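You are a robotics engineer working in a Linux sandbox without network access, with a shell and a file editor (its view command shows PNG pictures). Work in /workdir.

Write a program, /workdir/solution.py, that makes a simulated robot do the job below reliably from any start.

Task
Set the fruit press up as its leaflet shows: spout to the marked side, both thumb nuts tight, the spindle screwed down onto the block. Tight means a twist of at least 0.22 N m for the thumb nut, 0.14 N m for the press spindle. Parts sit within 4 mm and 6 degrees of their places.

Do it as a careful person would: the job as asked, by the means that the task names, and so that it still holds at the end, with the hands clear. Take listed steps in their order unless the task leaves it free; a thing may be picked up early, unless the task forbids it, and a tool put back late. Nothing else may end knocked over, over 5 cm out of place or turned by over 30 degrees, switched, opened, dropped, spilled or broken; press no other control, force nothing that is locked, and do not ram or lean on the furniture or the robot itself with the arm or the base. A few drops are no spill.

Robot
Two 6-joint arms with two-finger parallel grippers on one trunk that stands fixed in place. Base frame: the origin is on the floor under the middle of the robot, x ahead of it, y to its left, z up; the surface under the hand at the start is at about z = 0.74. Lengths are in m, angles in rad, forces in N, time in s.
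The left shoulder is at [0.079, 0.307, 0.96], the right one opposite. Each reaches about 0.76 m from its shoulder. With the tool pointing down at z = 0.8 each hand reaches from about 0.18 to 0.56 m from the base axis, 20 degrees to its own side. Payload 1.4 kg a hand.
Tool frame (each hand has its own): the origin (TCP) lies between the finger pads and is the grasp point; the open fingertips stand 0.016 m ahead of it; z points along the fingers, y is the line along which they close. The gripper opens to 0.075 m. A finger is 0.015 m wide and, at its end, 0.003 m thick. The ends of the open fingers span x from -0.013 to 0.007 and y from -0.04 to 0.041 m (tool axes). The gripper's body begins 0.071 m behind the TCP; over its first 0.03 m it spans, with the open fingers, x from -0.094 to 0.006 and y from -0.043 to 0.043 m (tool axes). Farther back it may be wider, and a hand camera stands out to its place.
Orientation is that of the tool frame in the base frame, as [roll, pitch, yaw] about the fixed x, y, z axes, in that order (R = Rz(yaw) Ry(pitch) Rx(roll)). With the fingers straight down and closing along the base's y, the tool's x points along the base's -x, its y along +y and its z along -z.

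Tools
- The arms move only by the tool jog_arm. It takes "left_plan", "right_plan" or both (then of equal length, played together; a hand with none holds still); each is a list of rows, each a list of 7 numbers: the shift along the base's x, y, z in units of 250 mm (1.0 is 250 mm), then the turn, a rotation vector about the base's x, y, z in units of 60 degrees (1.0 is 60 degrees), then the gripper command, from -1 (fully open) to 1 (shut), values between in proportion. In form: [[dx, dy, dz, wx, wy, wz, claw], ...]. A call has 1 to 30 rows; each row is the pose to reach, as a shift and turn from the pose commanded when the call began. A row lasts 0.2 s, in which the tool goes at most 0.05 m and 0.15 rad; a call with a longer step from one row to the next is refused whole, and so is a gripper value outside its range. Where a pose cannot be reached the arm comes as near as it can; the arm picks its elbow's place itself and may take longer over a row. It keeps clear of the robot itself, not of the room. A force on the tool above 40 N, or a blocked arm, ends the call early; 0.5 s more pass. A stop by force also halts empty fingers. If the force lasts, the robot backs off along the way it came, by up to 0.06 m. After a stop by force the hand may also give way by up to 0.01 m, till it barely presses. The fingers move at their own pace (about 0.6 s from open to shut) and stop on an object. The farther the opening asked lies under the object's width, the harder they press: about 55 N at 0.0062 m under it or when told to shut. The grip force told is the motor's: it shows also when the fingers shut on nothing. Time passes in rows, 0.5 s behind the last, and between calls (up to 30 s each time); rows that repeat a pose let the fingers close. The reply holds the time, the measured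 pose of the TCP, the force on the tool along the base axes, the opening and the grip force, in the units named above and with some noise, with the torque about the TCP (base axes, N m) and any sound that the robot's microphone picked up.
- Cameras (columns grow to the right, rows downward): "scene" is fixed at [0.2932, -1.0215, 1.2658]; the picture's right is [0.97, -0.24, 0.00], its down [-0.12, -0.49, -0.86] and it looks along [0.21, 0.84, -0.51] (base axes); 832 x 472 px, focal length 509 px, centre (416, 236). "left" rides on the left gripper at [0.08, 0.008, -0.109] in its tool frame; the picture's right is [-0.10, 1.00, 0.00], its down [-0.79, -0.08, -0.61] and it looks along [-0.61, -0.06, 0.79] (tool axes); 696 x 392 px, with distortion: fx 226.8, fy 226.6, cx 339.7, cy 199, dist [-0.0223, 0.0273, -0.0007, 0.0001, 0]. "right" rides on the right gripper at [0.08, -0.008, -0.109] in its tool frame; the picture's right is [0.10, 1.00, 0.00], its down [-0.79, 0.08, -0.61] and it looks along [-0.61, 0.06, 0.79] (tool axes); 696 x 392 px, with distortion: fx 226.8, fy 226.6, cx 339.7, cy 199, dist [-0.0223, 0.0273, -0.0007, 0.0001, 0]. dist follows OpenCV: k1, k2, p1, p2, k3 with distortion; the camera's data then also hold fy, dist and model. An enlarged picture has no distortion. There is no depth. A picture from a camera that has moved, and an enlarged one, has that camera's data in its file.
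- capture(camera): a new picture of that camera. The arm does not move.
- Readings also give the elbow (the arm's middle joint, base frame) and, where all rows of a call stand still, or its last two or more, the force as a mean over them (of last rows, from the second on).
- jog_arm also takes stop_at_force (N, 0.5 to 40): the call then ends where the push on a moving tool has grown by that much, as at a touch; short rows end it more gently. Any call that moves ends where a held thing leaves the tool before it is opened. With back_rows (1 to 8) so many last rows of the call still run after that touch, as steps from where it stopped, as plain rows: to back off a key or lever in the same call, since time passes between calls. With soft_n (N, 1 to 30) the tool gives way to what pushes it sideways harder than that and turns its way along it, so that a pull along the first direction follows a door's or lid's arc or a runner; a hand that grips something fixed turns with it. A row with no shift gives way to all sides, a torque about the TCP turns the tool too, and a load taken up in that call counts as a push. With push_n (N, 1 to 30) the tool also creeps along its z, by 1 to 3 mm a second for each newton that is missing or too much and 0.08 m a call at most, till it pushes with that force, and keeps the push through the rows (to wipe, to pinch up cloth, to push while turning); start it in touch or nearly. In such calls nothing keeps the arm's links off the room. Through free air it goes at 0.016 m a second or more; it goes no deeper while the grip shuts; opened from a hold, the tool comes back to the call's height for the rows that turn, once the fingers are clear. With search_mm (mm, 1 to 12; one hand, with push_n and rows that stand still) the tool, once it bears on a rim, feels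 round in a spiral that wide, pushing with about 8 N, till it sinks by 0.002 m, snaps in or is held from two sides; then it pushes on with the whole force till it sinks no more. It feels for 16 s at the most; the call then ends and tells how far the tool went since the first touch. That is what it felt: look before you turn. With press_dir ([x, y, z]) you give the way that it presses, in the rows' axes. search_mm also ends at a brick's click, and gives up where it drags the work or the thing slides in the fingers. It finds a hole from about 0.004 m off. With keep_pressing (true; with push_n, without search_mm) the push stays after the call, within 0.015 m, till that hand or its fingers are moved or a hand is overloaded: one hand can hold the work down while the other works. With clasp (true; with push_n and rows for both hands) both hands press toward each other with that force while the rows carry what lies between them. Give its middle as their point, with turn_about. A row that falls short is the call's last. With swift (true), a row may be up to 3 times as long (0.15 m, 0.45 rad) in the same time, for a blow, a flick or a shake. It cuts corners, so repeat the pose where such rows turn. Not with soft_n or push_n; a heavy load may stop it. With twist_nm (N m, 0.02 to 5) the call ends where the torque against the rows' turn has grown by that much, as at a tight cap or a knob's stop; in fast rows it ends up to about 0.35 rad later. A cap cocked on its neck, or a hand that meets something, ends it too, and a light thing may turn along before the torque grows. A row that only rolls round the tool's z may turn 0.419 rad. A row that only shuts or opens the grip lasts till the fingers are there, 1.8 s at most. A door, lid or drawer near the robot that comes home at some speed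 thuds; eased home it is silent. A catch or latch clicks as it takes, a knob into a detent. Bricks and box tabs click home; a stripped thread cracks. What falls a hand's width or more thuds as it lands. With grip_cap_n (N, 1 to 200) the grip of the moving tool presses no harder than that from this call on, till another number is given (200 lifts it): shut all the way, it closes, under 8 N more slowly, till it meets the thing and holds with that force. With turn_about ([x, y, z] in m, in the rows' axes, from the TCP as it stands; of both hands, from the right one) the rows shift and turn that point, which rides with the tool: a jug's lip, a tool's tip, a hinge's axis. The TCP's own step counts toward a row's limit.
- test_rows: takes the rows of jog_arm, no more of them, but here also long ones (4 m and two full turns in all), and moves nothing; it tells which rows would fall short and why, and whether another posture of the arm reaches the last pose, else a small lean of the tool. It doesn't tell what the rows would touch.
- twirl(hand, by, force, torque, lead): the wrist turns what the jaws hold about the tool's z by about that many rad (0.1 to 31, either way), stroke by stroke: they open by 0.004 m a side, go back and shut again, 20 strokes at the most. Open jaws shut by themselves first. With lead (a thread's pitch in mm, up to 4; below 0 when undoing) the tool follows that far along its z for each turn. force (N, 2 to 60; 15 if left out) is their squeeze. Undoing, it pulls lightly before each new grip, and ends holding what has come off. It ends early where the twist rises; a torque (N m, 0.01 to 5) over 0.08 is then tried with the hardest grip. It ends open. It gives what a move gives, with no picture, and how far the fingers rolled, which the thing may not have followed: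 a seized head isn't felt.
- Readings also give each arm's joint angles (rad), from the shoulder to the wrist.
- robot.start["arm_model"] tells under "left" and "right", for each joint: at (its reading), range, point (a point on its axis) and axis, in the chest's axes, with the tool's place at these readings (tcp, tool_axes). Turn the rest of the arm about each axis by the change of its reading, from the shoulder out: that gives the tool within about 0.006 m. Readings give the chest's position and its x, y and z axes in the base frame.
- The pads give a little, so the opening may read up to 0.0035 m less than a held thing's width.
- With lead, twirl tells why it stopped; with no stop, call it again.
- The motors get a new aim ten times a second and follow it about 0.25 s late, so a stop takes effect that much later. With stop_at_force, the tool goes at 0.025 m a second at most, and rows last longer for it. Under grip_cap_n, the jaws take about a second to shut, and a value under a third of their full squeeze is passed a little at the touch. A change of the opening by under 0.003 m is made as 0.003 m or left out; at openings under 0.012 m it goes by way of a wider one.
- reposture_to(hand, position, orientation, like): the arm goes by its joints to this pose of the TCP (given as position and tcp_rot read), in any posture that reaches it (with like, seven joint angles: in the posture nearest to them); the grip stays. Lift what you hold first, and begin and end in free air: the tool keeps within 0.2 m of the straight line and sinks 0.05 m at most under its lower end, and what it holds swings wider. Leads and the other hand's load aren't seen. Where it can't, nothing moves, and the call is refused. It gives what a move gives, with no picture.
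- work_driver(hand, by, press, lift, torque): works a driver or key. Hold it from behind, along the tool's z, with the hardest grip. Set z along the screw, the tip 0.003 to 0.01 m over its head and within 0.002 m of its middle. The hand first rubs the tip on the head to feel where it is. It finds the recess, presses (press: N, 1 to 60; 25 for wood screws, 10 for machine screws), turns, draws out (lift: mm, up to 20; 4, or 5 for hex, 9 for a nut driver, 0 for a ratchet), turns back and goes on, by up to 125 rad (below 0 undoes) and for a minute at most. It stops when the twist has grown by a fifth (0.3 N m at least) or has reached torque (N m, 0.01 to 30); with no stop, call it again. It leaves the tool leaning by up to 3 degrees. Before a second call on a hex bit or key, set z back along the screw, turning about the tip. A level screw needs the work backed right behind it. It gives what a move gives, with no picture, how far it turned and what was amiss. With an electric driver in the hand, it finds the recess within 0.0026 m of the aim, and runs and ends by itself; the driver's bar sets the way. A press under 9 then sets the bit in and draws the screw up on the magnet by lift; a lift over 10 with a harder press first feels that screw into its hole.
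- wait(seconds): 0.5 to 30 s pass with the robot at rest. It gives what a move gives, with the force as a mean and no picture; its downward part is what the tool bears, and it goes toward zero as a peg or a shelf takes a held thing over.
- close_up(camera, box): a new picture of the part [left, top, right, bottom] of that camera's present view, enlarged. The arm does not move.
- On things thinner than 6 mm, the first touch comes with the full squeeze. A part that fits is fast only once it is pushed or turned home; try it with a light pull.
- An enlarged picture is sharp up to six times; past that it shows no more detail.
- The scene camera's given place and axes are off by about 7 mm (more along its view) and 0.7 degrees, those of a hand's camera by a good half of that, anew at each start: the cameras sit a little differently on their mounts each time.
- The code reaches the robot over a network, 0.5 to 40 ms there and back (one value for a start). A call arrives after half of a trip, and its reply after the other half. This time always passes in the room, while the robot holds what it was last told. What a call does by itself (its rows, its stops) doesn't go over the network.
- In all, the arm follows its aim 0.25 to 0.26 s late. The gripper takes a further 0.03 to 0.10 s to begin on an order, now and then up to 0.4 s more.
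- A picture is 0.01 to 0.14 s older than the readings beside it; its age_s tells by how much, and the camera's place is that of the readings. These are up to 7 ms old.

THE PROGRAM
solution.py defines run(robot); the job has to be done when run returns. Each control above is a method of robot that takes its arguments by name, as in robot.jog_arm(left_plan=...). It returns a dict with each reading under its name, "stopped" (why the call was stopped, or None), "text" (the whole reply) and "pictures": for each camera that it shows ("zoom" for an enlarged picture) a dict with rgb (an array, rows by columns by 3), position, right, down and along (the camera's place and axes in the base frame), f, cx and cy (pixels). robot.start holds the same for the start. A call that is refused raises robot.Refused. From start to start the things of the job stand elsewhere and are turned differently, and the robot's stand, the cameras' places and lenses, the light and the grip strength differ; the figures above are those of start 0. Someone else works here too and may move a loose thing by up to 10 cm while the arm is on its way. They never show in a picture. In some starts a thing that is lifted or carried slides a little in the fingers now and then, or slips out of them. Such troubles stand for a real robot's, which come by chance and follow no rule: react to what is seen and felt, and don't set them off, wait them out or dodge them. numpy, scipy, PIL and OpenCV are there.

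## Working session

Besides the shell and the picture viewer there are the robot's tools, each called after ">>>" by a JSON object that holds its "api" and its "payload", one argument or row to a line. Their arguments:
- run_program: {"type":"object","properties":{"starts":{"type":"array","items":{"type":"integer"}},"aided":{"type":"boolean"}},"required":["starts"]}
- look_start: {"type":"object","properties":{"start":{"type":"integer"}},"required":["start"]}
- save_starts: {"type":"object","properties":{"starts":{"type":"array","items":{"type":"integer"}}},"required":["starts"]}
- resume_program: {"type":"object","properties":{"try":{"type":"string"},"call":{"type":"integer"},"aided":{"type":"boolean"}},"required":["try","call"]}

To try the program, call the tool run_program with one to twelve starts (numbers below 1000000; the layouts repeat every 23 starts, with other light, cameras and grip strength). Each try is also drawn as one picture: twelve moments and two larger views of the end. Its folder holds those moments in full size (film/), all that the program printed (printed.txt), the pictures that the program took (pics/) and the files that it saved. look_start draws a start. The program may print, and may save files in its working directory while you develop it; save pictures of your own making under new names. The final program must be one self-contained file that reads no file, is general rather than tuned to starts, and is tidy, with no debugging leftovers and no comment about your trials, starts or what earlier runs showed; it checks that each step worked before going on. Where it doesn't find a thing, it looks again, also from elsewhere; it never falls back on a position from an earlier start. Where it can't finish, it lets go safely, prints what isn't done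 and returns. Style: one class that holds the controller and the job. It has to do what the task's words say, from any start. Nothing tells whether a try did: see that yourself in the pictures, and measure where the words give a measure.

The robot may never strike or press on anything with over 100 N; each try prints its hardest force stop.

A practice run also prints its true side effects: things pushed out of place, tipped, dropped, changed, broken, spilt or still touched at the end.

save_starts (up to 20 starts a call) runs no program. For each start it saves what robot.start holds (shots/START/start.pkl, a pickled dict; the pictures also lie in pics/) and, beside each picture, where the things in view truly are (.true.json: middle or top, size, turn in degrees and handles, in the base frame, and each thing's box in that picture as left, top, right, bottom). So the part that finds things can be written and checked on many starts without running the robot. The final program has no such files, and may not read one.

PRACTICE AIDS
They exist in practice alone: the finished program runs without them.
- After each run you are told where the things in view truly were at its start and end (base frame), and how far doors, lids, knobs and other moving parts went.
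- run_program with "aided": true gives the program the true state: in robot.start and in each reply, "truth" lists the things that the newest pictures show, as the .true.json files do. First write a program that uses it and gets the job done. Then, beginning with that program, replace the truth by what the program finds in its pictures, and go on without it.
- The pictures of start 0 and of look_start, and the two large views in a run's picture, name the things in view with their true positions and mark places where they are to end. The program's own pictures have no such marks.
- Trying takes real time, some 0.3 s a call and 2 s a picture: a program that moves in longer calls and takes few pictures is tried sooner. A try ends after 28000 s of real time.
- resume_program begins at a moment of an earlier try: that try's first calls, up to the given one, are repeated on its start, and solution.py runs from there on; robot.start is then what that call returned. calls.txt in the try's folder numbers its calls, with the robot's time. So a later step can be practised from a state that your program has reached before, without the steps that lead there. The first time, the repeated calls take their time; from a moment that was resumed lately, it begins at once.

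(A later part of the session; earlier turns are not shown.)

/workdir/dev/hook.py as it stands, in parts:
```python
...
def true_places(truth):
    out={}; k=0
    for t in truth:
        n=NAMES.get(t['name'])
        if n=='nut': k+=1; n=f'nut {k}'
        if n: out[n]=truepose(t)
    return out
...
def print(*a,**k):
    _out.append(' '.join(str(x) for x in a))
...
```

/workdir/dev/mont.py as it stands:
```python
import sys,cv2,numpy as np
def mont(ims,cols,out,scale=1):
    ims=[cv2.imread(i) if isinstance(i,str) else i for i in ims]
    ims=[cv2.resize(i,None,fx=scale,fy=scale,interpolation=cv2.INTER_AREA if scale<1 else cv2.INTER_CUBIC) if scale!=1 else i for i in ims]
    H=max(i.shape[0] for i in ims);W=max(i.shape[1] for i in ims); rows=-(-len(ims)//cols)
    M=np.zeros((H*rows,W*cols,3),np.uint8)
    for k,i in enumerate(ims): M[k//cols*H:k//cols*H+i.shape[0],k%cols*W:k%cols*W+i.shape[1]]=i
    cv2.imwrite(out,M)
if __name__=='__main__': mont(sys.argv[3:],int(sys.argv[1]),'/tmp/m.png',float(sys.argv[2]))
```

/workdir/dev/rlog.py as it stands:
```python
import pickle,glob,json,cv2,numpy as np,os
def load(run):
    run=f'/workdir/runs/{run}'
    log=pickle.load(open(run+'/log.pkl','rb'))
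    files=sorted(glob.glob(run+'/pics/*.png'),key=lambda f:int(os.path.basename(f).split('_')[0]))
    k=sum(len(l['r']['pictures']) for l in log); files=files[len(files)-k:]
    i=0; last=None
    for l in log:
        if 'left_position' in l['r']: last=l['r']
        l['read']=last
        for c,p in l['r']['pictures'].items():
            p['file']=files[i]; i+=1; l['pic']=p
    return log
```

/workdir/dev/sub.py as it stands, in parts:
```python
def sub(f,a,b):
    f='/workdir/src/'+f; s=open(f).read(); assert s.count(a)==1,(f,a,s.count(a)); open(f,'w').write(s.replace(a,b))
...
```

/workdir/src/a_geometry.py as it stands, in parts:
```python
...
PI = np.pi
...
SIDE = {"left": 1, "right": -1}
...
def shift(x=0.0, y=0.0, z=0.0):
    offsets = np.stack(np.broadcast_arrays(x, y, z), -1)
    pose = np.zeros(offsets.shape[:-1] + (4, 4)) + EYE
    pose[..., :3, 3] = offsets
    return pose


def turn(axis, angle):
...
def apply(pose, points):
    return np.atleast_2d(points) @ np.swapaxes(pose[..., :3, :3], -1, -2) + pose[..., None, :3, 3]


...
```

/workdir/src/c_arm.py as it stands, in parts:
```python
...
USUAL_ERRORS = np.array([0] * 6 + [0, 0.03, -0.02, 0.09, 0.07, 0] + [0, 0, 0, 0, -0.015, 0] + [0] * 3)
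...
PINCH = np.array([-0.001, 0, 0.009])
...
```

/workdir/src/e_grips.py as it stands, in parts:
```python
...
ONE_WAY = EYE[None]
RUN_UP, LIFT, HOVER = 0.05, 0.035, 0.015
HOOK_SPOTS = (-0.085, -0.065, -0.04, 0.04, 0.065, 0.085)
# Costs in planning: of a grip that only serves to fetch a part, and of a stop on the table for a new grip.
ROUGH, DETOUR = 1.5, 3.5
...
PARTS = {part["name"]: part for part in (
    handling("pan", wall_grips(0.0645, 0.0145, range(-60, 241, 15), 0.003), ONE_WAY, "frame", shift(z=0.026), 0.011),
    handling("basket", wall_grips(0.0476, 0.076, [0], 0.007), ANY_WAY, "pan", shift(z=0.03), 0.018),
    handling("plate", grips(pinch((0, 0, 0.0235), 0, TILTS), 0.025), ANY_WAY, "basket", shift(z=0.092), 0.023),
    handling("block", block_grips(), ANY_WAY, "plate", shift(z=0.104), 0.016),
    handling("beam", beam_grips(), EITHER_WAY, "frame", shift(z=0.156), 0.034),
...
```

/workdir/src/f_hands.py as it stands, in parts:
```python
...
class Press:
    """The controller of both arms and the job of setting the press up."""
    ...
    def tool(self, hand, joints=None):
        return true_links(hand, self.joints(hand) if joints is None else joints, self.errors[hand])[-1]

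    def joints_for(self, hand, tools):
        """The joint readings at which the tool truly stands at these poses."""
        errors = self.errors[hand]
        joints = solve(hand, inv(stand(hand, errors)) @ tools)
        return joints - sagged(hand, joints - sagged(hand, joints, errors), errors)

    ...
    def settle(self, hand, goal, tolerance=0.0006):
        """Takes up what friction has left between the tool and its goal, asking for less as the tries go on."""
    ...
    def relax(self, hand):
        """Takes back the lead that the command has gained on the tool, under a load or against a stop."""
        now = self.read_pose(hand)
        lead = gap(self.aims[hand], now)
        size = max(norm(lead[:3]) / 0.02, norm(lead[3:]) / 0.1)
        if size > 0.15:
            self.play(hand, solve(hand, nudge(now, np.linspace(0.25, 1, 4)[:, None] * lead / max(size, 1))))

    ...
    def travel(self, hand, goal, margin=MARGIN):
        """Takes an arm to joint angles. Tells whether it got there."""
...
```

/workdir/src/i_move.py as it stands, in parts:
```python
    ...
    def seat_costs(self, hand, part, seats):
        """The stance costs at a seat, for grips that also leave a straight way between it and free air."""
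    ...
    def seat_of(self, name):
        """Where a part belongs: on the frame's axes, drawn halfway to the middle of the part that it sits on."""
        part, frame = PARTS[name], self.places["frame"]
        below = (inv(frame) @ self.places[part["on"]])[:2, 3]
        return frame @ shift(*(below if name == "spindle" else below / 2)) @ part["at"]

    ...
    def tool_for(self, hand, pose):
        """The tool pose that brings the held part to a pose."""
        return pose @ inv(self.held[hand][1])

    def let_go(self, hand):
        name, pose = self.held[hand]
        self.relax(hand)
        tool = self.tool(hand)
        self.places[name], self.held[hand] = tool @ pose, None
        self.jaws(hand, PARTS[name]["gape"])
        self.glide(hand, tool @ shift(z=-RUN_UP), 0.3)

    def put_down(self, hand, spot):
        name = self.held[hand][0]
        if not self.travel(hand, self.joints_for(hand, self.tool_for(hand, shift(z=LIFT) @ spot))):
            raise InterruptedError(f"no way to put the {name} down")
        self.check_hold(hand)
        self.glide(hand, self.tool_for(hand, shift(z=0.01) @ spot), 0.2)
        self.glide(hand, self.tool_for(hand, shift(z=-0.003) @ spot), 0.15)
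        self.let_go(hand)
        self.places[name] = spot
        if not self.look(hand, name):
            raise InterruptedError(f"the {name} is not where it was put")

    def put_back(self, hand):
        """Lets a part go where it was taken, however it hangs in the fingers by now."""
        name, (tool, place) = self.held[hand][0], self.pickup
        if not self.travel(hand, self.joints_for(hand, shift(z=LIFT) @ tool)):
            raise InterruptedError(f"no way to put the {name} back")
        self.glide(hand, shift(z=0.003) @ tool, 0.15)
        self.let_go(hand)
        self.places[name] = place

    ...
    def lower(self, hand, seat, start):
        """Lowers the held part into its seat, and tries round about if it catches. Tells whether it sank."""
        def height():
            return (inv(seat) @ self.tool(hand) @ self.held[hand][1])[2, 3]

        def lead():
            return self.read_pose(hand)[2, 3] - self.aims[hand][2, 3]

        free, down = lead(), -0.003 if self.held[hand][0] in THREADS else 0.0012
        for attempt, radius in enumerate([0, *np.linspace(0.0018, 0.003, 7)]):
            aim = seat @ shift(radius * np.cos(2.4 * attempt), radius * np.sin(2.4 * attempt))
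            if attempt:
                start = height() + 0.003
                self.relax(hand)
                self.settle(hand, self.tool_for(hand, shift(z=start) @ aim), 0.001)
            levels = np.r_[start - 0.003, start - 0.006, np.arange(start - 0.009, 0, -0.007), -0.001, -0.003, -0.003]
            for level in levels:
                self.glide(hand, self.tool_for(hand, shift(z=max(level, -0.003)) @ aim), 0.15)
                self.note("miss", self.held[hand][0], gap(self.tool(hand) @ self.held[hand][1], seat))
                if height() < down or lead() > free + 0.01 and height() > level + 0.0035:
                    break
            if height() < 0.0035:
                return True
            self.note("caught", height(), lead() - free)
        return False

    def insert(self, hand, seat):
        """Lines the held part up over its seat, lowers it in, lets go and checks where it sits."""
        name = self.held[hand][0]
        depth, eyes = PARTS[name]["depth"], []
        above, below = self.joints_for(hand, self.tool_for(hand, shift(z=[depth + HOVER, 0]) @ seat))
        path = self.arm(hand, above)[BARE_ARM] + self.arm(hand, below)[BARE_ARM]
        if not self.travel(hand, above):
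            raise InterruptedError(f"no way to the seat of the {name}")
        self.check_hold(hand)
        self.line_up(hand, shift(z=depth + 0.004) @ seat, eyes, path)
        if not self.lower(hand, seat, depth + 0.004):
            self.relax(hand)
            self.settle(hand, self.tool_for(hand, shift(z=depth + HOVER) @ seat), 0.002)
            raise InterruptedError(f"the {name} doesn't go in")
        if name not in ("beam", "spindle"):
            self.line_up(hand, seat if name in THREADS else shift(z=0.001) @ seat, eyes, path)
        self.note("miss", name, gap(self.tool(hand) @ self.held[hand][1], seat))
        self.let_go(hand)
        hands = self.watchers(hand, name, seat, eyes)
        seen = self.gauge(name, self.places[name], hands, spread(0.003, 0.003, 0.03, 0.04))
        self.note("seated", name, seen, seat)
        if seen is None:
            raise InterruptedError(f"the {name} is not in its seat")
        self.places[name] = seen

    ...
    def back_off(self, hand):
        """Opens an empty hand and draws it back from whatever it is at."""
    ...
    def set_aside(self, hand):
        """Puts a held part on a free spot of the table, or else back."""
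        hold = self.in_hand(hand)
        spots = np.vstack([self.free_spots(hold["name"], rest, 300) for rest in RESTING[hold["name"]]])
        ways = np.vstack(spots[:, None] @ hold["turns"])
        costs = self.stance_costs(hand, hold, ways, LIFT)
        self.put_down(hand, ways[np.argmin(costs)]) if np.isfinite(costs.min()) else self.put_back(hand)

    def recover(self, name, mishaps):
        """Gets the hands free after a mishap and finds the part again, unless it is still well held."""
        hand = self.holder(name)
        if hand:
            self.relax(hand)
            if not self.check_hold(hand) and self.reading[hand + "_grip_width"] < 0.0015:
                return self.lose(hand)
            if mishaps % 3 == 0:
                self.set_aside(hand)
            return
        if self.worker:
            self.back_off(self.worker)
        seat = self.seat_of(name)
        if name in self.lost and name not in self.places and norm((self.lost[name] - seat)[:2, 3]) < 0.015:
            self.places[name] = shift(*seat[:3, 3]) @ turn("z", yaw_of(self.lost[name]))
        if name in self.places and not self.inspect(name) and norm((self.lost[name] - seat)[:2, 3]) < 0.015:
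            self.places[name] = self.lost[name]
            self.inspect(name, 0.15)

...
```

```bash
cd /workdir; python - <<'P'
import glob,re
for f in sorted(glob.glob('runs/03[5-9]_start*/dev.txt')+glob.glob('runs/04*_start*/dev.txt')):
    t=open(f).read()
    if 'INSTALL beam' not in t: continue
    s=t.split('INSTALL beam')[1].split('INSTALL nut')[0]
    g=re.findall(r'plan beam (\w+) cost (\S+) final tilt (\d+) heading (\S+) at \[(.*?)\]',s)
    c=re.findall(r'caught (\S+) (\S+)',s)
    st=int(f.split('start')[1].split('/')[0])
    if g: print(f[5:8],st,'L',st%23,g[-1][0],g[-1][1],'tilt',g[-1][2],'x',g[-1][4].split()[0],'caught',[(round(float(a)*1000),round(float(b)*1000)) for a,b in c])
P
```

```text
037 104 L 12 right 8.02 tilt 12 x 0.03 caught []
037 58 L 12 right 1.85 tilt 10 x -0. caught []
037 63 L 17 right 4.24 tilt 0 x -0. caught []
037 69 L 0 right 2.21 tilt 20 x -0. caught []
037 70 L 1 right 2.21 tilt 40 x 0.015 caught []
037 74 L 5 left 2.21 tilt 50 x 0. caught []
037 80 L 11 right 2.56 tilt 20 x -0.02 caught []
037 81 L 12 right 1.85 tilt 10 x 0. caught []
037 84 L 15 right 2.9 tilt 30 x -0.045 caught []
037 86 L 17 right 5.58 tilt 50 x -0.015 caught []
037 93 L 1 right 2.22 tilt 45 x 0.015 caught []
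037 96 L 4 right 7.51 tilt 12 x 0. caught []
038 102 L 10 right 2.21 tilt 20 x 0.02 caught [(30, 11)]
038 105 L 13 right 2.25 tilt 45 x 0. caught []
038 116 L 1 right 2.0 tilt 45 x 0. caught []
038 119 L 4 right 2.59 tilt 45 x -0.03 caught []
038 57 L 11 right 2.66 tilt 20 x -0.02 caught []
038 60 L 14 right 2.77 tilt 20 x -0. caught []
038 63 L 17 right 4.26 tilt 50 x -0.015 caught [(31, 17)]
038 87 L 18 right 3.04 tilt 40 x -0.02 caught []
038 88 L 19 right 4.09 tilt 50 x 0.045 caught [(30, 15), (31, 14)]
038 92 L 0 left inf tilt 30 x -0.06 caught []
038 95 L 3 right 2.41 tilt 50 x -0. caught []
038 98 L 6 right 1.84 tilt 10 x -0. caught []
039 102 L 10 right 6.62 tilt 7 x -0. caught []
039 107 L 15 right 2.61 tilt 45 x 0.02 caught []
039 116 L 1 right 1.97 tilt 20 x 0.02 caught []
039 119 L 4 right 2.18 tilt 45 x -0. caught []
039 128 L 13 right 2.43 tilt 40 x -0.02 caught []
039 63 L 17 right 6.57 tilt 50 x -0.015 caught []
039 81 L 12 right 7.4 tilt 7 x -0.06 caught []
039 92 L 0 right 3.57 tilt 20 x 0.04 caught []
039 94 L 2 right 2.4 tilt 50 x -0. caught []
039 95 L 3 right 2.48 tilt 45 x 0. caught []
039 97 L 5 left 2.42 tilt 30 x -0. caught []
039 99 L 7 right 2.34 tilt 40 x -0. caught []
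040 138 L 0 right 3.04 tilt 20 x 0.02 caught []
040 139 L 1 right 2.75 tilt 20 x 0. caught []
040 140 L 2 right 2.3 tilt 50 x -0. caught []
040 141 L 3 right 3.82 tilt 30 x 0.045 caught [(27, 16), (27, 23)]
040 144 L 6 right 2.44 tilt 50 x -0. caught []
040 146 L 8 right 3.6 tilt 20 x -0. caught []
040 147 L 9 right 2.93 tilt 30 x -0. caught []
040 149 L 11 right 2.62 tilt 20 x -0.02 caught []
040 150 L 12 right 7.61 tilt 12 x -0. caught []
040 152 L 14 right 2.95 tilt 20 x -0. caught []
040 155 L 17 right 6.17 tilt 50 x 0.015 caught []
040 157 L 19 right 3.94 tilt 50 x -0.06 caught [(26, 16), (30, 13), (12, 14), (13, 21), (12, 20), (10, 19), (12, 14), (11, 13), (35, 10), (36, 21), (36, 15), (36, 13), (36, 18), (36, 19), (36, 12), (36, 20)]
```

```bash
cd /workdir/dev; cat t11.py; sed -n 1,60p lib.py
```

```text
from lib import *
import types
T=json.load(open('truth.json'))
only=os.environ.get('ONLY','').split(',')
for st in map(int,sys.argv[1:]):
    start=pickle.load(open(f'../shots/{st}/start.pkl','rb')); P=Press(types.SimpleNamespace(start=start)); P.errors={h:USUAL_ERRORS for h in SIDE}
    P.places=true_places(T[str(st)]); P.places.setdefault('frame',shift(.495,-.25,.74)@turn('z',-PI/2)); P.bench=P.places['frame']; P.fence=(.5,-1); out=[]; t=time.time(); cost=[]
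    for y in np.arange(.21,.4,.01):
        Lf=P.places['frame']@shift(.05,y,0)
        if clearance([(SHAPES[n],p) for n,p in P.places.items()],[(SHAPES['leaflet'],Lf)],0)>.015: break
    P.places['leaflet']=Lf; out.append(f'y{y:.2f}')
    P.note=lambda w,n,b: cost.append(b[0] if b else 0)
    for n in PARTS:
        if n not in P.places or (only[0] and n not in only): P.places[n]=P.seat_of(n); continue
        o=n+':'
        for k in range(5):
            try:
                c=P.choose_grip(n,1.6 if n=='beam' else 1.0); tw=P.choose_tow() if n=='beam' and c is None else None
                if c is None and not tw: c=P.choose_grip(n,.6); o+='LAX'
                if tw:
                    h,Tl,pull,end=tw; o+=f"TOW{h[0]}room{clearance([(SHAPES[n],end)],P.things(n),0):.3f}x{(inv(P.places[n])@Tl)[0,3]:.2f}t{np.degrees(np.arccos(-Tl[2,2])):.0f}p{norm(pull[:3,3]):.2f} "; P.places[n]=end; continue
                if c is None: raise RuntimeError
                h,Tl=c
            except RuntimeError as e: o+='FAIL'; P.places[n]=P.seat_of(n); break
            o+=f'{h[0]}{cost[-1]:.1f}/{np.degrees(np.arccos(-Tl[2,2])):.0f} '
            P.held[h]=(n,squeezed(n,inv(Tl)@P.places.pop(n)))
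            try: b,final=P.choose_end(h); o+=f'({cost[-1]:.1f}) '
            except RuntimeError as e: o+='FAIL2'; final=True
            P.held[h]=None; P.places[n]=b
            if final and n in THREADS:
                try: w=P.sweep(n); o+=f'S{w[0][0]}{np.degrees(w[1]):.0f}/{np.degrees(w[3]):.0f}/{cost[-1]:.1f} '
                except RuntimeError: o+='FAILS'
            if final: break
        out.append(o)
    print(st,' '.join(out),round(time.time()-t),flush=True)
import glob,sys,os,pickle,json,time
import numpy as np
np.set_printoptions(precision=4,suppress=True,linewidth=170)
def source(upto='z'):
    return '\n\n'.join(open(f).read().rstrip('\n')+'\n' for f in sorted(glob.glob('/workdir/src/*.py')) if os.path.basename(f)[0]<=upto)
exec(compile(source(),'sol','exec'))
from rlog import load
from mont import mont
def readpose(r,h): return rigid(Rotation.from_euler('xyz',r[h+'_tcp_rot']).as_matrix(), r[h+'_position'])
CAM0={h:rigid(np.array([[-0.0974*s,-0.787,-0.6092],[0.9953,-0.077*s,-0.0597*s],[0,-0.6122,0.7907]]),(0.0801,0.0079*s,-0.109)) for h,s in SIDE.items()}
for h in CAM0: CAM0[h][:3,:3]=Rotation.from_matrix(CAM0[h][:3,:3]).as_matrix()
def loadpic(l):
    p=dict(l['pic']); p['rgb']=cv2.imread(p['file'])[...,::-1].copy()
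    if 'dist' in p:
        K=np.array([[p['f'],0,p['cx']-.5],[0,p['fy'],p['cy']-.5],[0,0,1]]); K2=K.copy(); K2[1,1]=p['f']; p['rgb']=cv2.undistort(p['rgb'],K,np.array(p['dist'],float),None,K2)
    p['tensors']={}; p['features']=features(p['rgb']); p['hand']=l['args']['camera']; p['read']=l['read']; p['centre']=np.array([p['cx'],p['cy']])-.5
    p['pose']=rigid(np.array([p['right'],p['down'],p['along']],float).T,p['position'])
    if p['hand']!='scene': p['pose']=readpose(l['read'],p['hand'])@CAM0[p['hand']]
    return p
def draw(pic,items,bodies=(),k=2,crop=True,r=16):
    im=cv2.resize(np.ascontiguousarray(pic['rgb'][...,::-1]),None,fx=k,fy=k,interpolation=cv2.INTER_CUBIC); allp=[]
    for j,(form,pose) in enumerate(items):
        _,uv,_=outline(pic,form,pose,list(bodies)+[it for i,it in enumerate(items) if i!=j]); uv=(uv+.5)*k-.5; allp.append(uv)
        for p in uv: cv2.circle(im,(int(p[0]*16),int(p[1]*16)),r,[(255,255,0),(0,255,0),(255,0,255)][j%3],-1,cv2.LINE_AA,4)
    allp=np.vstack(allp)
    if crop and len(allp):
        a=np.maximum(allp.min(0)-25,0).astype(int); b=(allp.max(0)+25).astype(int); im=im[a[1]:b[1],a[0]:b[0]]
    return im
def truepose(t):
    c=np.array(t['centre'],float); Y=turn('z',np.radians(t['yaw']))
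    if t['name']=='press spindle': return shift(*c)@Y@turn('x',np.radians(t['tilt']))@shift(z=-.048)
    c[2]=t['foot_top_z'][0]
    return shift(*c)@Y@shift(y=.016*(t['name']=='juice pan'))
def bundle(pics,Ms,make,par,free,rounds=4,L=4,bodies=lambda i:(),sig=1.0):
    for it in range(rounds):
        sh=make(par); A=np.zeros((len(free),)*2); b=np.zeros(len(free)); sc=[]
        shs=[make({**par,k:par[k]+1e-5}) for k in free]
        for i,pic in enumerate(pics):
            Ms[i],_,s=match([pic],sh,Ms[i],spread(.01,.01,.1,.1),bodies(i),widths=(L,3,2)); sc.append(s); M=Ms[i]
            eye=pic['pose'][:3,3]; e=apply(inv(M),eye)[0]
            q,uv,nrm=outline(pic,sh,M,bodies(i)); allq=apply(M,contours(sh,e)[0])
            idx=[np.argmin(norm(allq-x,axis=1)) for x in q]
            Jp=np.array([((project(pic,apply(M,contours(s2,e)[0][idx]))-uv)*nrm).sum(1)/1e-5 for s2 in shs]).T
            pos,st=crossings(pic,uv,nrm,L+2)
            local=apply(inv(pic['pose']),q)
            g=(np.c_[nrm,-(nrm*local[:,:2]).sum(1)/local[:,2]]*pic['f']/local[:,2:])@pic['pose'][:3,:3].T; J=np.c_[g,np.cross(q-M[:3,3],g)]
            w=st*np.exp(-.5*(pos/sig)**2); w=w/(w.sum(1)+.15)[:,None]; W=w.sum(1); y=(w*pos).sum(1)
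            Hi=inv(J.T@(J*W[:,None])+np.eye(6)*1); B=Jp.T@(J*W[:,None])
            A+=Jp.T@(Jp*W[:,None])-B@Hi@B.T; b+=Jp.T@y-B@Hi@J.T@y
        d=np.linalg.solve(A+np.eye(len(free))/.001**2,b)*1.3
        for k,v in zip(free,d): par[k]+=v
    print({k:round(float(v)*1000,2) for k,v in par.items()},np.round(sc,2))
    return par
def spypic(l):
    p=dict(l['pic']); p['rgb']=cv2.imread(p['file'])[...,::-1].copy(); p['tensors']={}; p['features']=features(p['rgb']); p['hand']=h=l['args']['camera']
    p['centre']=np.array([p['cx'],p['cy']])-.5; p['x']=x=l['extra']; p['tag']=l['tag']; p['n']=l['n']; p['truth']=l['r'].get('truth')
    p['q']=solve(h,readpose(x['reading'],h)); e=x['errors'][h]
    p['tool']=true_links(h,p['q'],e)[-1] if len(e)>15 else links(h,p['q']+sagged(h,p['q'],e))[-1]; p['pose']=p['tool']@nudge(EYE,np.r_[0,0,0,e[-3:]])@x['mounts'][h]
    return p
exec(open('/workdir/dev/hook.py').read().split('_print=print')[0])
```

```bash
cd /workdir/dev; cat > t28.py <<'P'
from lib import *
import types
T=json.load(open('truth.json'))
for st in map(int,sys.argv[1:]):
    start=pickle.load(open(f'../shots/{st}/start.pkl','rb')); P=Press(types.SimpleNamespace(start=start)); P.errors={h:USUAL_ERRORS for h in SIDE}
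    P.places=true_places(T[str(st)]); P.places.setdefault('frame',shift(.495,-.25,.74)@turn('z',-PI/2)); P.bench=P.places['frame']; P.fence=(.5,-1)
    for n in ('pan','basket','plate','block'): P.places[n]=P.seat_of(n)
    part=PARTS['beam']; o=f"{st} {P.bench[:2,3]}"
    for h in SIDE:
        c=P.seat_costs(h,part,P.seat_of('beam')@part['seatings']).min(0)
        x=np.round(apply(part['grips'],PINCH)[:,0,0],3)
        o+=' '+h[0]+' '+' '.join(f"{abs(v):.3f}"[2:]+f":{c[x==v].min():.1f}" for v in (0,-.015,.02,-.03,.04,-.045,-.06))
    print(o)
P
OMP_NUM_THREADS=1 python t28.py $(seq 0 19)
```

```text
0 [ 0.495 -0.15 ] l 000:inf 015:inf 020:inf 030:inf 040:inf 045:3.2 060:2.2 r 000:1.1 015:1.2 020:1.1 030:1.4 040:1.4 045:1.5 060:1.6
1 [ 0.495 -0.1  ] l 000:1.8 015:1.6 020:inf 030:1.7 040:inf 045:1.6 060:1.7 r 000:0.9 015:1.0 020:1.1 030:1.2 040:1.3 045:1.4 060:1.7
2 [0.495 0.   ] l 000:1.0 015:1.1 020:1.3 030:1.3 040:1.6 045:1.4 060:1.5 r 000:1.0 015:1.1 020:1.3 030:1.3 040:1.6 045:1.4 060:1.5
3 [0.495 0.05 ] l 000:0.9 015:1.0 020:1.2 030:1.2 040:1.3 045:1.3 060:1.6 r 000:1.2 015:1.3 020:1.6 030:1.4 040:2.6 045:1.5 060:1.6
4 [ 0.495 -0.1  ] l 000:1.8 015:1.6 020:inf 030:1.7 040:inf 045:1.6 060:1.7 r 000:0.9 015:1.0 020:1.1 030:1.2 040:1.3 045:1.4 060:1.7
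5 [0.385 0.385] l 000:0.8 015:0.8 020:0.8 030:0.9 040:1.0 045:1.1 060:1.4 r 000:inf 015:inf 020:inf 030:inf 040:inf 045:inf 060:inf
6 [ 0.495 -0.15 ] l 000:inf 015:inf 020:inf 030:inf 040:inf 045:3.2 060:2.2 r 000:1.1 015:1.2 020:1.1 030:1.4 040:1.4 045:1.5 060:1.6
7 [ 0.495 -0.05 ] l 000:1.2 015:1.3 020:1.6 030:1.4 040:2.6 045:1.5 060:1.6 r 000:0.9 015:1.0 020:1.2 030:1.2 040:1.3 045:1.3 060:1.6
8 [ 0.495 -0.25 ] l 000:inf 015:inf 020:inf 030:inf 040:inf 045:inf 060:inf r 000:1.8 015:1.7 020:1.8 030:1.7 040:1.8 045:1.7 060:1.8
9 [ 0.495 -0.15 ] l 000:inf 015:inf 020:inf 030:inf 040:inf 045:3.2 060:2.2 r 000:1.1 015:1.2 020:1.1 030:1.4 040:1.4 045:1.5 060:1.6
10 [ 0.495 -0.15 ] l 000:inf 015:inf 020:inf 030:inf 040:inf 045:3.2 060:2.2 r 000:1.1 015:1.2 020:1.1 030:1.4 040:1.4 045:1.5 060:1.6
11 [0.495 0.   ] l 000:1.0 015:1.1 020:1.3 030:1.3 040:1.6 045:1.4 060:1.5 r 000:1.0 015:1.1 020:1.3 030:1.3 040:1.6 045:1.4 060:1.5
12 [ 0.495 -0.25 ] l 000:inf 015:inf 020:inf 030:inf 040:inf 045:inf 060:inf r 000:1.8 015:1.7 020:1.8 030:1.7 040:1.8 045:1.7 060:1.8
13 [ 0.495 -0.1  ] l 000:1.8 015:1.6 020:inf 030:1.7 040:inf 045:1.6 060:1.7 r 000:0.9 015:1.0 020:1.1 030:1.2 040:1.3 045:1.4 060:1.7
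14 [ 0.495 -0.05 ] l 000:1.2 015:1.3 020:1.6 030:1.4 040:2.6 045:1.5 060:1.6 r 000:0.9 015:1.0 020:1.2 030:1.2 040:1.3 045:1.3 060:1.6
15 [ 0.495 -0.1  ] l 000:1.8 015:1.6 020:inf 030:1.7 040:inf 045:1.6 060:1.7 r 000:0.9 015:1.0 020:1.1 030:1.2 040:1.3 045:1.4 060:1.7
16 [0.495 0.   ] l 000:1.0 015:1.1 020:1.3 030:1.3 040:1.6 045:1.4 060:1.5 r 000:1.0 015:1.1 020:1.3 030:1.3 040:1.6 045:1.4 060:1.5
17 [ 0.545 -0.05 ] l 000:inf 015:inf 020:inf 030:inf 040:inf 045:inf 060:inf r 000:2.8 015:2.0 020:3.0 030:2.2 040:2.0 045:2.2 060:2.4
18 [ 0.495 -0.05 ] l 000:1.2 015:1.3 020:1.6 030:1.4 040:2.6 045:1.5 060:1.6 r 000:0.9 015:1.0 020:1.2 030:1.2 040:1.3 045:1.3 060:1.6
19 [0.545 0.05 ] l 000:2.8 015:2.0 020:3.0 030:2.2 040:2.0 045:2.2 060:2.4 r 000:inf 015:inf 020:inf 030:inf 040:inf 045:inf 060:inf
```

```bash
cd /workdir/dev; python - <<'P'
from lib import *
for r in ('040_start157','038_start88','040_start155'):
    L=load(r)
    for l in L:
        t=[x for x in (l['r'].get('truth') or []) if x['name']=='press frame']
        if t: print(r,t[0]['centre']); break
    l=[l for l in L if l.get('extra')][-40]; print(l['extra']['places']['frame'][:3,3], {h:np.round(e[:18],3) for h,e in l['extra']['errors'].items()})
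P
python -c "
import json;T=json.load(open('truth.json'));print([x['centre'] for x in T['19'] if x['name']=='press frame'])"
```

```text
040_start157 [0.545, 0.05, 0.833]
[0.5459 0.0475 0.74  ] {'left': array([ 0.   ,  0.009, -0.004, -0.041,  0.022, -0.05 , -0.   ,  0.031, -0.016,  0.066,  0.06 , -0.   , -0.01 ,  0.002, -0.004,  0.004, -0.025,  0.002]), 'right': array([-0.   , -0.002,  0.008,  0.045,  0.012, -0.008,  0.   ,  0.032, -0.016,  0.078,  0.017, -0.   ,  0.011,  0.001, -0.003, -0.002, -0.014, -0.001])}
038_start88 [0.545, 0.05, 0.833]
[0.5455 0.0478 0.74  ] {'left': array([ 0.   ,  0.004, -0.007, -0.037,  0.02 , -0.047,  0.   ,  0.033, -0.016,  0.065,  0.037,  0.   , -0.01 ,  0.002, -0.006,  0.004, -0.022,  0.002]), 'right': array([-0.   , -0.   ,  0.004,  0.048,  0.012, -0.003,  0.   ,  0.032, -0.014,  0.078,  0.025,  0.   ,  0.011,  0.001, -0.003, -0.001, -0.016, -0.001])}
040_start155 [0.545, -0.05, 0.833]
[ 0.5475 -0.0509  0.74  ] {'left': array([ 0.   , -0.007,  0.006, -0.01 ,  0.02 ,  0.011,  0.   ,  0.028, -0.019,  0.083,  0.025,  0.   ,  0.003,  0.001, -0.003,  0.004, -0.011,  0.002]), 'right': array([ 0.   , -0.004,  0.011, -0.029,  0.035, -0.033,  0.   ,  0.024, -0.007,  0.058,  0.04 , -0.   , -0.003,  0.005, -0.002,  0.002, -0.016,  0.002])}
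[[0.545, 0.05, 0.833]]
```

```bash
cd /workdir/dev; cat > t29.py <<'P'
from lib import *
import types
for r in sys.argv[1:]:
    L=load(r); l=[l for l in L if l.get('extra') and 'block' in l['extra']['places'] and l['extra']['places']['block'][2,3]>.8][3]
    start=pickle.load(open(f'../shots/0/start.pkl','rb')); P=Press(types.SimpleNamespace(start=start)); P.errors=l['extra']['errors']; P.places=l['extra']['places']
    P.bench=P.places['frame']; P.fence=(.5,-1)
    part=PARTS['beam']; o=f"{r} {P.bench[:2,3]}"
    for h in SIDE:
        c=P.seat_costs(h,part,P.seat_of('beam')@part['seatings']).min(0)
        x=np.round(apply(part['grips'],PINCH)[:,0,0],3)
        o+=' '+h[0]+' '+' '.join(f"{abs(v):.3f}"[2:]+f":{c[x==v].min():.1f}" for v in (0,-.015,.02,-.03,.04,-.045,-.06))
    print(o)
P
OMP_NUM_THREADS=1 python t29.py 040_start157 038_start88 040_start155 038_start63 037_start86 040_start141 037_start84; sed -n 1,75p ../src/c_arm.py
```

```text
040_start157 [0.5459 0.0475] l 000:inf 015:inf 020:inf 030:inf 040:inf 045:inf 060:inf r 000:inf 015:inf 020:inf 030:5.3 040:inf 045:3.1 060:2.4
038_start88 [0.5455 0.0478] l 000:inf 015:inf 020:inf 030:inf 040:inf 045:inf 060:inf r 000:inf 015:inf 020:inf 030:5.4 040:inf 045:3.5 060:2.4
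040_start155 [ 0.5475 -0.0509] l 000:inf 015:inf 020:inf 030:inf 040:inf 045:inf 060:inf r 000:5.2 015:5.1 020:inf 030:5.2 040:inf 045:5.2 060:5.4
038_start63 [ 0.5482 -0.0512] l 000:inf 015:inf 020:inf 030:inf 040:inf 045:inf 060:inf r 000:inf 015:5.1 020:inf 030:5.2 040:inf 045:5.2 060:5.4
037_start86 [ 0.5466 -0.0504] l 000:inf 015:inf 020:inf 030:inf 040:inf 045:inf 060:inf r 000:inf 015:5.2 020:inf 030:5.2 040:inf 045:5.3 060:5.4
040_start141 [0.4916 0.0523] l 000:1.0 015:1.1 020:1.2 030:1.2 040:1.2 045:1.4 060:1.6 r 000:1.0 015:1.1 020:1.3 030:1.2 040:2.7 045:1.3 060:1.5
037_start84 [ 0.4946 -0.1008] l 000:1.6 015:1.5 020:5.1 030:1.6 040:inf 045:1.6 060:1.7 r 000:1.0 015:1.0 020:1.1 030:1.2 040:1.3 045:1.5 060:1.7
# The arm. Joints: base, shoulder, elbow, wrist pitch, wrist swing, roll.

LINKS = (("z", (0.02, 0, 0)), ("y", (0, 0, 0.264)), ("y", (-0.06, 0, 0.245)),
         ("y", (0, 0, 0.074)), ("x", (0, 0, 0)), ("z", (0.044, 0, 0.1663)))
STRAIGHT = np.arctan2(0.06, 0.245)
STIFF_ELBOW = STRAIGHT + 0.37  # straighter than this, the joints' friction reads as a large force
LOWEST = np.array([-2.5, -1.536, STRAIGHT, -1.536, -1.45, -2.059])
HIGHEST = np.array([2.5, 2.059, 3.054, 1.536, 1.45, 2.059])
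# An arm's errors: six zero errors, six sags, the shift and turn of its stand, the turn of its camera.
USUAL_ERRORS = np.array([0] * 6 + [0, 0.03, -0.02, 0.09, 0.07, 0] + [0, 0, 0, 0, -0.015, 0] + [0] * 3)
ERROR_SPREAD = np.array([0.003, 0.015, 0.02, 0.07, 0.04, 0.05, 0.001, 0.015, 0.03, 0.05, 0.07, 0.001,
                         0.015, 0.007, 0.007, 0.006, 0.009, 0.007, 0.007, 0.007, 0.007])
FULL_GAPE = 0.075
PINCH = np.array([-0.001, 0, 0.009])


def finger(side):
    tip = [(0.006, 0, 0.016), (-0.004, 0, 0.016), (0.006, 0.0035, 0.016), (-0.004, 0.003, 0.016)]
    knee = [(0.007, 0, -0.0145), (-0.034, 0, -0.0145), (0.007, 0.0074, -0.0145), (-0.034, 0.007, -0.0145)]
    root = [(0.007, 0.003, -0.066), (0.007, 0.027, -0.066), (0.007, 0.022, -0.05), (-0.094, 0, -0.066),
            (-0.094, 0.018, -0.066), (-0.094, 0, -0.046), (-0.094, 0.018, -0.046), (-0.045, 0.027, -0.066)]
    return shape(hull(np.multiply(tip + knee, [1, side, 1])) + hull(np.multiply(knee + root, [1, side, 1])))


def fingertips():
    """The outlines of the open fingers as the hand's camera sees them."""
    strokes = [((0.006, 0.0035, 0.015), (0.007, 0.00735, -0.0145), 20),
               ((0.007, 0.00735, -0.0145), (0.007, 0.0133, -0.03), 12),
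               ((-0.0025, 0, 0.015), (-0.0209, 0, -0.005), 16),
               ((0.006, 0.0007, 0.016), (0.006, 0.0023, 0.016), 4)]
    return shape([edge for side in (-1, 1) for start, end, count in strokes
                  for edge in line(start, end, count, np.diag([1, side, 1, 1]) @ shift(y=FULL_GAPE / 2))])


FINGERS = {side: finger(side) for side in (-1, 1)}
FINGERTIPS = fingertips()
ARM_SHAPES = {
    1: shape(tube(0.038, 0.06, 0.29)),
    2: shape(tube(0.035, 0.02, 0.27, place=shift(x=-0.06)) + tube(0.038, -0.03, 0.28, place=turn("y", -STRAIGHT))),
    3: shape(tube(0.036, -0.04, 0.06) + tube(0.038, -0.115, -0.02, place=shift(z=0.07) @ ACROSS)),
    6: shape(box((-0.094, -0.043, -0.086), (0.006, 0.043, -0.06)) + tube(0.03, -0.2, -0.075, place=shift(x=-0.044))
             + tube(0.018, -0.125, -0.075, place=shift(x=-0.086))
             + tube(0.008, -0.02, 0.065, place=shift(z=-0.116) @ ACROSS), pad=0.004),
}
CAMERA_SHAPE = shape(box((-0.015, -0.014, -0.026), (0.015, 0.014, 0.001)), pad=0.004)
GRIPPER, BARE_ARM, LOAD = slice(3, 6), slice(0, 7), slice(7, None)
TRUNK = shape(box((-0.08, -0.46, 0.8), (0.183, 0.46, 0.868)) + tube(0.035, 0.8, 1.6, place=shift(x=-0.02)))
WALL = shape(box((-3, 0, -3), (3, 3, 3)))


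def jaw_bodies(tool, gape):
    return [(form, tool @ shift(y=side * gape / 2)) for side, form in FINGERS.items()]


def camera_mount(hand):
    return turn("z", 0.0976 * SIDE[hand]) @ shift(x=0.0805, z=-0.109) @ turn("y", -0.6588) @ turn("z", PI / 2)


def shoulder(hand):
    return shift(0.06, 0.3 * SIDE[hand], 0.96)


def links(hand, joints):
    """The frames of the six joints and of the tool."""
    pose, frames = shoulder(hand), []
    for index, (axis, reach) in enumerate(LINKS):
        frames.append(pose @ turn(axis, joints[..., index]))
        pose = frames[-1] @ shift(*reach)
    return frames + [pose]


def solve(hand, tool):
    """The joint angles for a tool pose; the elbow comes out straight where it is out of reach."""
    wrist = apply(tool, -np.array(LINKS[5][1]))[..., 0, :] - shoulder(hand)[:3, 3]
    base = np.arctan2(wrist[..., 1], wrist[..., 0])
```

```bash
cd /workdir; cp -r src /tmp/src_bak13; cd dev; cat sub.py; python - <<'P'
from sub import *
sub('e_grips.py','RUN_UP, LIFT, HOVER = 0.05, 0.035, 0.015\n','RUN_UP, LIFT, HOVER = 0.05, 0.035, 0.015\nWELL_IN = 0.013  # from this depth on, a seat guides its part\n')
sub('i_move.py','''    def let_go(self, hand):''','''    def sunk(self, hand):
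        """How deep the held part is in its seat."""
        name, pose = self.held[hand]
        away = (self.tool(hand) @ pose - self.seat_of(name))[:3, 3]
        return PARTS[name]["depth"] - away[2] if norm(away[:2]) < 0.012 else -np.inf

    def carry(self, hand, tool):
        """Takes a laden hand to a tool pose. A part that is still in its seat is first drawn straight out."""
        if self.sunk(hand) > 0:
            self.settle(hand, shift(z=self.sunk(hand) + HOVER) @ self.tool(hand), 0.002)
        if not self.travel(hand, self.joints_for(hand, tool)):
            raise InterruptedError(f"there is no way for the {self.held[hand][0]}")

    def let_go(self, hand):''')
sub('i_move.py','''        if not self.travel(hand, self.joints_for(hand, self.tool_for(hand, shift(z=LIFT) @ spot))):
            raise InterruptedError(f"no way to put the {name} down")
''','''        self.carry(hand, self.tool_for(hand, shift(z=LIFT) @ spot))
''')
sub('i_move.py','''        if not self.travel(hand, self.joints_for(hand, shift(z=LIFT) @ tool)):
            raise InterruptedError(f"no way to put the {name} back")
''','''        self.carry(hand, shift(z=LIFT) @ tool)
''')
sub('i_move.py','''        if not self.travel(hand, above):
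            raise InterruptedError(f"no way to the seat of the {name}")
''','''        self.carry(hand, self.tool_for(hand, shift(z=depth + HOVER) @ seat))
''')
sub('i_move.py','''                if height() < down or lead() > free + 0.01 and height() > level + 0.0035:
                    break
            if height() < 0.0035:
''','''                pressing = lead() - free > (0.03 if self.sunk(hand) > WELL_IN else 0.01)
                if height() < down or pressing and height() > level + 0.0035:
                    break
            if height() < 0.0035 or self.sunk(hand) > WELL_IN:
''')
sub('i_move.py','''            if mishaps % 3 == 0:
                self.set_aside(hand)
            return
        if self.worker:
            self.back_off(self.worker)
''','''            if self.sunk(hand) < WELL_IN:
                return self.set_aside(hand) if mishaps % 3 == 0 else None
            self.let_go(hand)
        elif self.worker:
            self.back_off(self.worker)
''')
sub('i_move.py','''finds the part again, unless it is still well held."""''','''finds the part again, unless it is well held and free to move."""''')
sub('i_move.py','''        if not self.lower(hand, seat, depth + 0.004):
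            self.relax(hand)
            self.settle(hand, self.tool_for(hand, shift(z=depth + HOVER) @ seat), 0.002)
''','''        if not self.lower(hand, seat, depth + 0.004):
''')
P
cd ..; sed -n '/def insert/,/def seated/p' src/i_move.py; cat src/g_sight.py
```

```text
def sub(f,a,b):
    f='/workdir/src/'+f; s=open(f).read(); assert s.count(a)==1,(f,a,s.count(a)); open(f,'w').write(s.replace(a,b))
def between(f,a,b,new):
    f='/workdir/src/'+f; s=open(f).read(); assert s.count(a)==1,(f,a,s.count(a)); i=s.index(a); j=s.index(b,i+1) if b else len(s); open(f,'w').write(s[:i]+new+s[j:])
    def insert(self, hand, seat):
        """Lines the held part up over its seat, lowers it in, lets go and checks where it sits."""
        name = self.held[hand][0]
        depth, eyes = PARTS[name]["depth"], []
        above, below = self.joints_for(hand, self.tool_for(hand, shift(z=[depth + HOVER, 0]) @ seat))
        path = self.arm(hand, above)[BARE_ARM] + self.arm(hand, below)[BARE_ARM]
        self.carry(hand, self.tool_for(hand, shift(z=depth + HOVER) @ seat))
        self.check_hold(hand)
        self.line_up(hand, shift(z=depth + 0.004) @ seat, eyes, path)
        if not self.lower(hand, seat, depth + 0.004):
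            raise InterruptedError(f"the {name} doesn't go in")
        if name not in ("beam", "spindle"):
            self.line_up(hand, seat if name in THREADS else shift(z=0.001) @ seat, eyes, path)
        self.note("miss", name, gap(self.tool(hand) @ self.held[hand][1], seat))
        self.let_go(hand)
        hands = self.watchers(hand, name, seat, eyes)
        seen = self.gauge(name, self.places[name], hands, spread(0.003, 0.003, 0.03, 0.04))
        self.note("seated", name, seen, seat)
        if seen is None:
            raise InterruptedError(f"the {name} is not in its seat")
        self.places[name] = seen

    def seated(self, name):
    # Seeing.

    def picture(self, hand, point=None, radius=None):
        """A picture of a hand's camera, enlarged around a point if one is given."""
        lens, pose = self.lenses[hand], self.camera(hand)
        size = np.array(lens["rgb"].shape[1::-1])
        middle, half = size / 2, size / 2
        if point is not None:
            local = apply(inv(pose), point)[0]
            depth = max(local[2], 0.02)
            half = half * np.clip(radius * lens["f"] * norm(local) / depth ** 2 / half[1], 1 / 6, 1)
            middle = np.clip(local[:2] / depth * lens["f"] + [lens["cx"], lens["cy"]], half, size - half)
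        edges = np.r_[middle - half, middle + half].round().astype(int).tolist()
        shot = self.robot.close_up(camera=hand, box=edges)["pictures"]["zoom"]
        return dict(rgb=shot["rgb"], features=features(shot["rgb"]), tensors={}, f=shot["f"], pose=pose,
                    centre=np.array([shot["cx"], shot["cy"]]) - 0.5)

    def screens(self, hand, *without):
        """What may hide a thing from this hand's camera."""
        bodies = self.things(*without)
        for side in SIDE:
            arm = self.arm(side)
            bodies += arm[GRIPPER if side == hand else BARE_ARM]
            if self.held[side] and self.held[side][0] not in without:
                bodies += arm[LOAD]
        return bodies

    def view(self, hand, name, pose, unlike=(), beside=(), margin=0.03, with_frame=False):
        """Takes a hand's camera to where it sees a thing well, unlike the given eyes, and clear of beside."""
        form = SHAPES[name]
        point = apply(pose, form["middle"])[0]
        nearest = max(0.2, 2.2 * form["radius"])
        if with_frame:
            point, nearest = (point + 2 * apply(self.places["frame"], (0, 0, 0.09))[0]) / 3, 0.3
        low, high = (nearest, -PI, 0.4, -0.5, 0.3, -0.4), (nearest + 0.25, PI, 1.35, 0.5, 0.5, 0.4)
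        far, bearing, down, roll, up, aside = self.random.uniform(low, high, (5000, 6)).T
        cameras = (shift(*point) @ turn("z", bearing) @ turn("y", PI / 2 + down) @ turn("z", PI / 2 + roll)
                   @ shift(z=-far) @ turn("x", -up) @ turn("y", aside))
        joints = self.joints_for(hand, cameras @ inv(self.mount(hand)))
        costs = norm((joints - self.joints(hand)) * EFFORT, axis=1) + 2 * far + 0.5 * abs(down - 0.85)
        for eye in unlike:
            costs += 1.5 * np.exp(-(1 - abs(unit(cameras[:, :3, 3] - point) @ unit(eye - point))) / 0.2)
        order = np.flatnonzero(slack(joints) > 0.08)
        order = order[np.argsort(costs[order])[:240]]
        others = self.things(name) + self.arm(OTHER[hand]) + list(beside)
        arms = self.arm(hand, joints[order])
        apart = clearance(arms, self.arm(OTHER[hand]) + list(beside), 0) > 0.058
        order = order[apart & (clearance(arms, self.obstacles(hand) + [(form, pose)]) > margin)][:50]
        points = apply(pose, form["points"][::len(form["points"]) // 40])
        for index in order:
            costs[index] += 1.5 * blocked(others, cameras[index, :3, 3], points).mean()
        return any(self.travel(hand, joints[index]) for index in order[np.argsort(costs[order])[:4]])

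    def find_fingers(self, hand):
        """Measures how the camera sits on its mount, from where it sees the open fingertips."""
        picture = self.picture(hand, apply(self.tool(hand), (0, 0, 0.006))[0], 0.036)
        picture["pose"] = mount = self.mounts[hand]
        guesses = shift(*np.outer(mount[:3, 2], np.linspace(-0.009, 0.009, 7)))
        tips, _, score = max((match([picture], FINGERTIPS, guess, spread(0.004, 0.004, 0.002, 0.002), reach=0.012)
                              for guess in guesses), key=lambda fit: fit[2])
        if score > 0.62:
            self.mounts[hand] = shift(*-tips[:3, 3]) @ mount
        return score

    def sight(self, hand, slop):
        """Looks at the frame, and corrects the arms' readings by what is seen. Tells whether it was made out."""
        picture = self.picture(hand, apply(self.bench, (0, 0, 0.08))[0], 0.13 + 0.01 * slop)
        doubt = carried(slop ** 2 * spread(0.005, 0.005, 0.015, 0.015), (self.bench - picture["pose"])[:3, 3])
        bodies = self.screens(hand, "frame")
        seen, covariance, score = seek(picture, SHAPES["frame"], self.bench, doubt, bodies, 0.025 * slop, 16 * slop)
        self.note("sight", hand, score, mm(gap(self.bench, seen)))
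        if score < 0.58 or shown(picture, SHAPES["frame"], seen, bodies) < 0.6:
            return False
        self.add_sight(hand, picture, seen, covariance)
        return True

    def add_sight(self, hand, picture, seen, covariance):
        covariance = covariance + carried(spread(0.0006, 0.0006, 0.0016, 0.0016), (seen - picture["pose"])[:3, 3])
        self.sights.append((hand, self.joints(hand), inv(picture["pose"]) @ seen, inv(np.linalg.cholesky(covariance))))
        self.calibrate()
        face = apply(seen, [(-0.07, -0.08, 0.0135), (0.07, -0.08, 0.0135)])
        facing = unit(face[0] - picture["pose"][:3, 3]) @ seen[:3, 1]
        if in_view(picture, project(picture, face)).all() and facing > 0.35:
            self.letterings.append(lettering(picture, seen))

    def calibrate(self):
        """Fits both arms' errors and the frame's place to all the sights of the frame."""
        frame, count = self.places["frame"], len(ERROR_SPREAD)
        groups = {hand: [np.array(column) for column in zip(*(s[1:] for s in self.sights if s[0] == hand))]
                  for hand in SIDE}

        def unpack(values):
            errors = dict(zip(SIDE, USUAL_ERRORS + values[3:].reshape(2, count) * ERROR_SPREAD))
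            return nudge(frame, np.r_[values[:2], 0, 0, 0, values[2]] * 0.1), errors

        def misses(values):
            place, errors = unpack(values)
            result = [values]
            for hand, first in self.first_joints.items():
                drift = true_links(hand, first, errors[hand])[-1] - links(hand, first)[-1]
                result.append(drift[:3, 3] / 0.006)
                if groups[hand]:
                    joints, seen, weights = groups[hand]
                    mount = nudge(EYE, np.r_[0, 0, 0, errors[hand][18:]]) @ self.mounts[hand]
                    cameras = true_links(hand, joints, errors[hand])[-1] @ mount
                    result.append((weights @ gap(place, cameras @ seen)[..., None]).ravel())
            return np.concatenate(result)

        start = np.r_[0, 0, 0, np.ravel([(self.errors[hand] - USUAL_ERRORS) / ERROR_SPREAD for hand in SIDE])]
        fit = least_squares(misses, start, loss="soft_l1", f_scale=2.5, max_nfev=10)
        self.bench, self.errors = unpack(fit.x)
        self.places["frame"] = self.bench

    def learn_arm(self, hand):
        """Views the frame from several sides, so that the arm's errors become known."""
        eyes, count = [], 0
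        for _ in range(12):
            self.view(hand, "frame", self.bench, eyes, margin=0.04)
            eyes.append(self.camera(hand)[:3, 3])
            count += self.sight(hand, 1 if count else 2)
            if count == 5:
                return self.park(hand)
        raise RuntimeError("the press frame can't be made out")

    def close_look(self, hand, name, pose, slop=0.012):
        form = SHAPES[name]
        return self.picture(hand, apply(pose, form["middle"])[0], form["radius"] + slop)

    def look(self, hand, name, reach=0.015, lean=0.006, wholly=False):
        """Finds a part near its known place. Tells whether it is there and, wholly, whether its turn shows too."""
        guess, bodies = self.places[name], self.screens(hand, name)
        spin = 0.3 if "nut" in name or name == "spindle" and wholly and guess[2, 2] > 0.9 else 0.08
        doubt = spread(0.6 * reach, 0.002 + 0.03 * lean, max(lean, 0.08 * (name == "spindle")), spin)
        picture = self.close_look(hand, name, guess, reach)
        pose, _, score = make_out(picture, name, guess, doubt, bodies, reach, 8 + int(100 * lean))
        self.note("look", hand, name, guess, pose, score)
        if not convincing(name, score):
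            return False
        if wholly and name == "block" and name in self.lost:
            pose = by_face(picture, pose)
        if pose is None:
            return False
        self.places[name] = pose
        return not (wholly and name == "pan" and by_spout(picture, pose, bodies) is None)

    def bearing(self, hand):
        """The move from a camera's reckoned place to where the frame shows it to be, with its covariance."""
        frame = self.places["frame"]
        picture = self.picture(hand, apply(frame, (0, 0, 0.095))[0], 0.135)
        doubt = carried(spread(0.003, 0.003, 0.006, 0.006), frame[:3, 3] - picture["pose"][:3, 3])
        bodies = self.screens(hand, "frame")
        seen, covariance, score = seek(picture, SHAPES["frame"], frame, doubt, bodies, 0.008, 3, 0.6)
        self.note("bearing", hand, "frame", frame, seen, score)
        return (frame @ inv(seen), covariance) if score > 0.45 else (EYE, doubt)

    def gauge(self, name, guess, hands, doubt):
        """Measures a part's pose against the frame, with the cameras of these hands. None if it isn't seen."""
        information, pull, scores = inv(doubt), np.zeros(6), []
        for hand in hands:
            fix, blur = self.bearing(hand)
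            picture = self.close_look(hand, name, inv(fix) @ guess)
            picture["pose"] = fix @ picture["pose"]
            pose, covariance, score = make_out(picture, name, guess, 2 * doubt, self.screens(hand, name), 0.01, 4, 0.6)
            self.note("gauge", hand, name, guess, pose, score)
            if score > 0.45:
                ray = np.r_[pose[:3, 3] - picture["pose"][:3, 3], 0, 0, 0]
                weight = inv(covariance + carried(blur, pose[:3, 3] - self.places["frame"][:3, 3])
                             + np.outer(ray, ray) * 0.012 ** 2 + spread(0.0003, 0.0003, 0.003, 0.003))
                information, pull = information + weight, pull + weight @ gap(guess, pose)
                scores.append(score)
        return nudge(guess, np.linalg.solve(information, pull)) if scores else None

    def note(self, *items):
        pass
```

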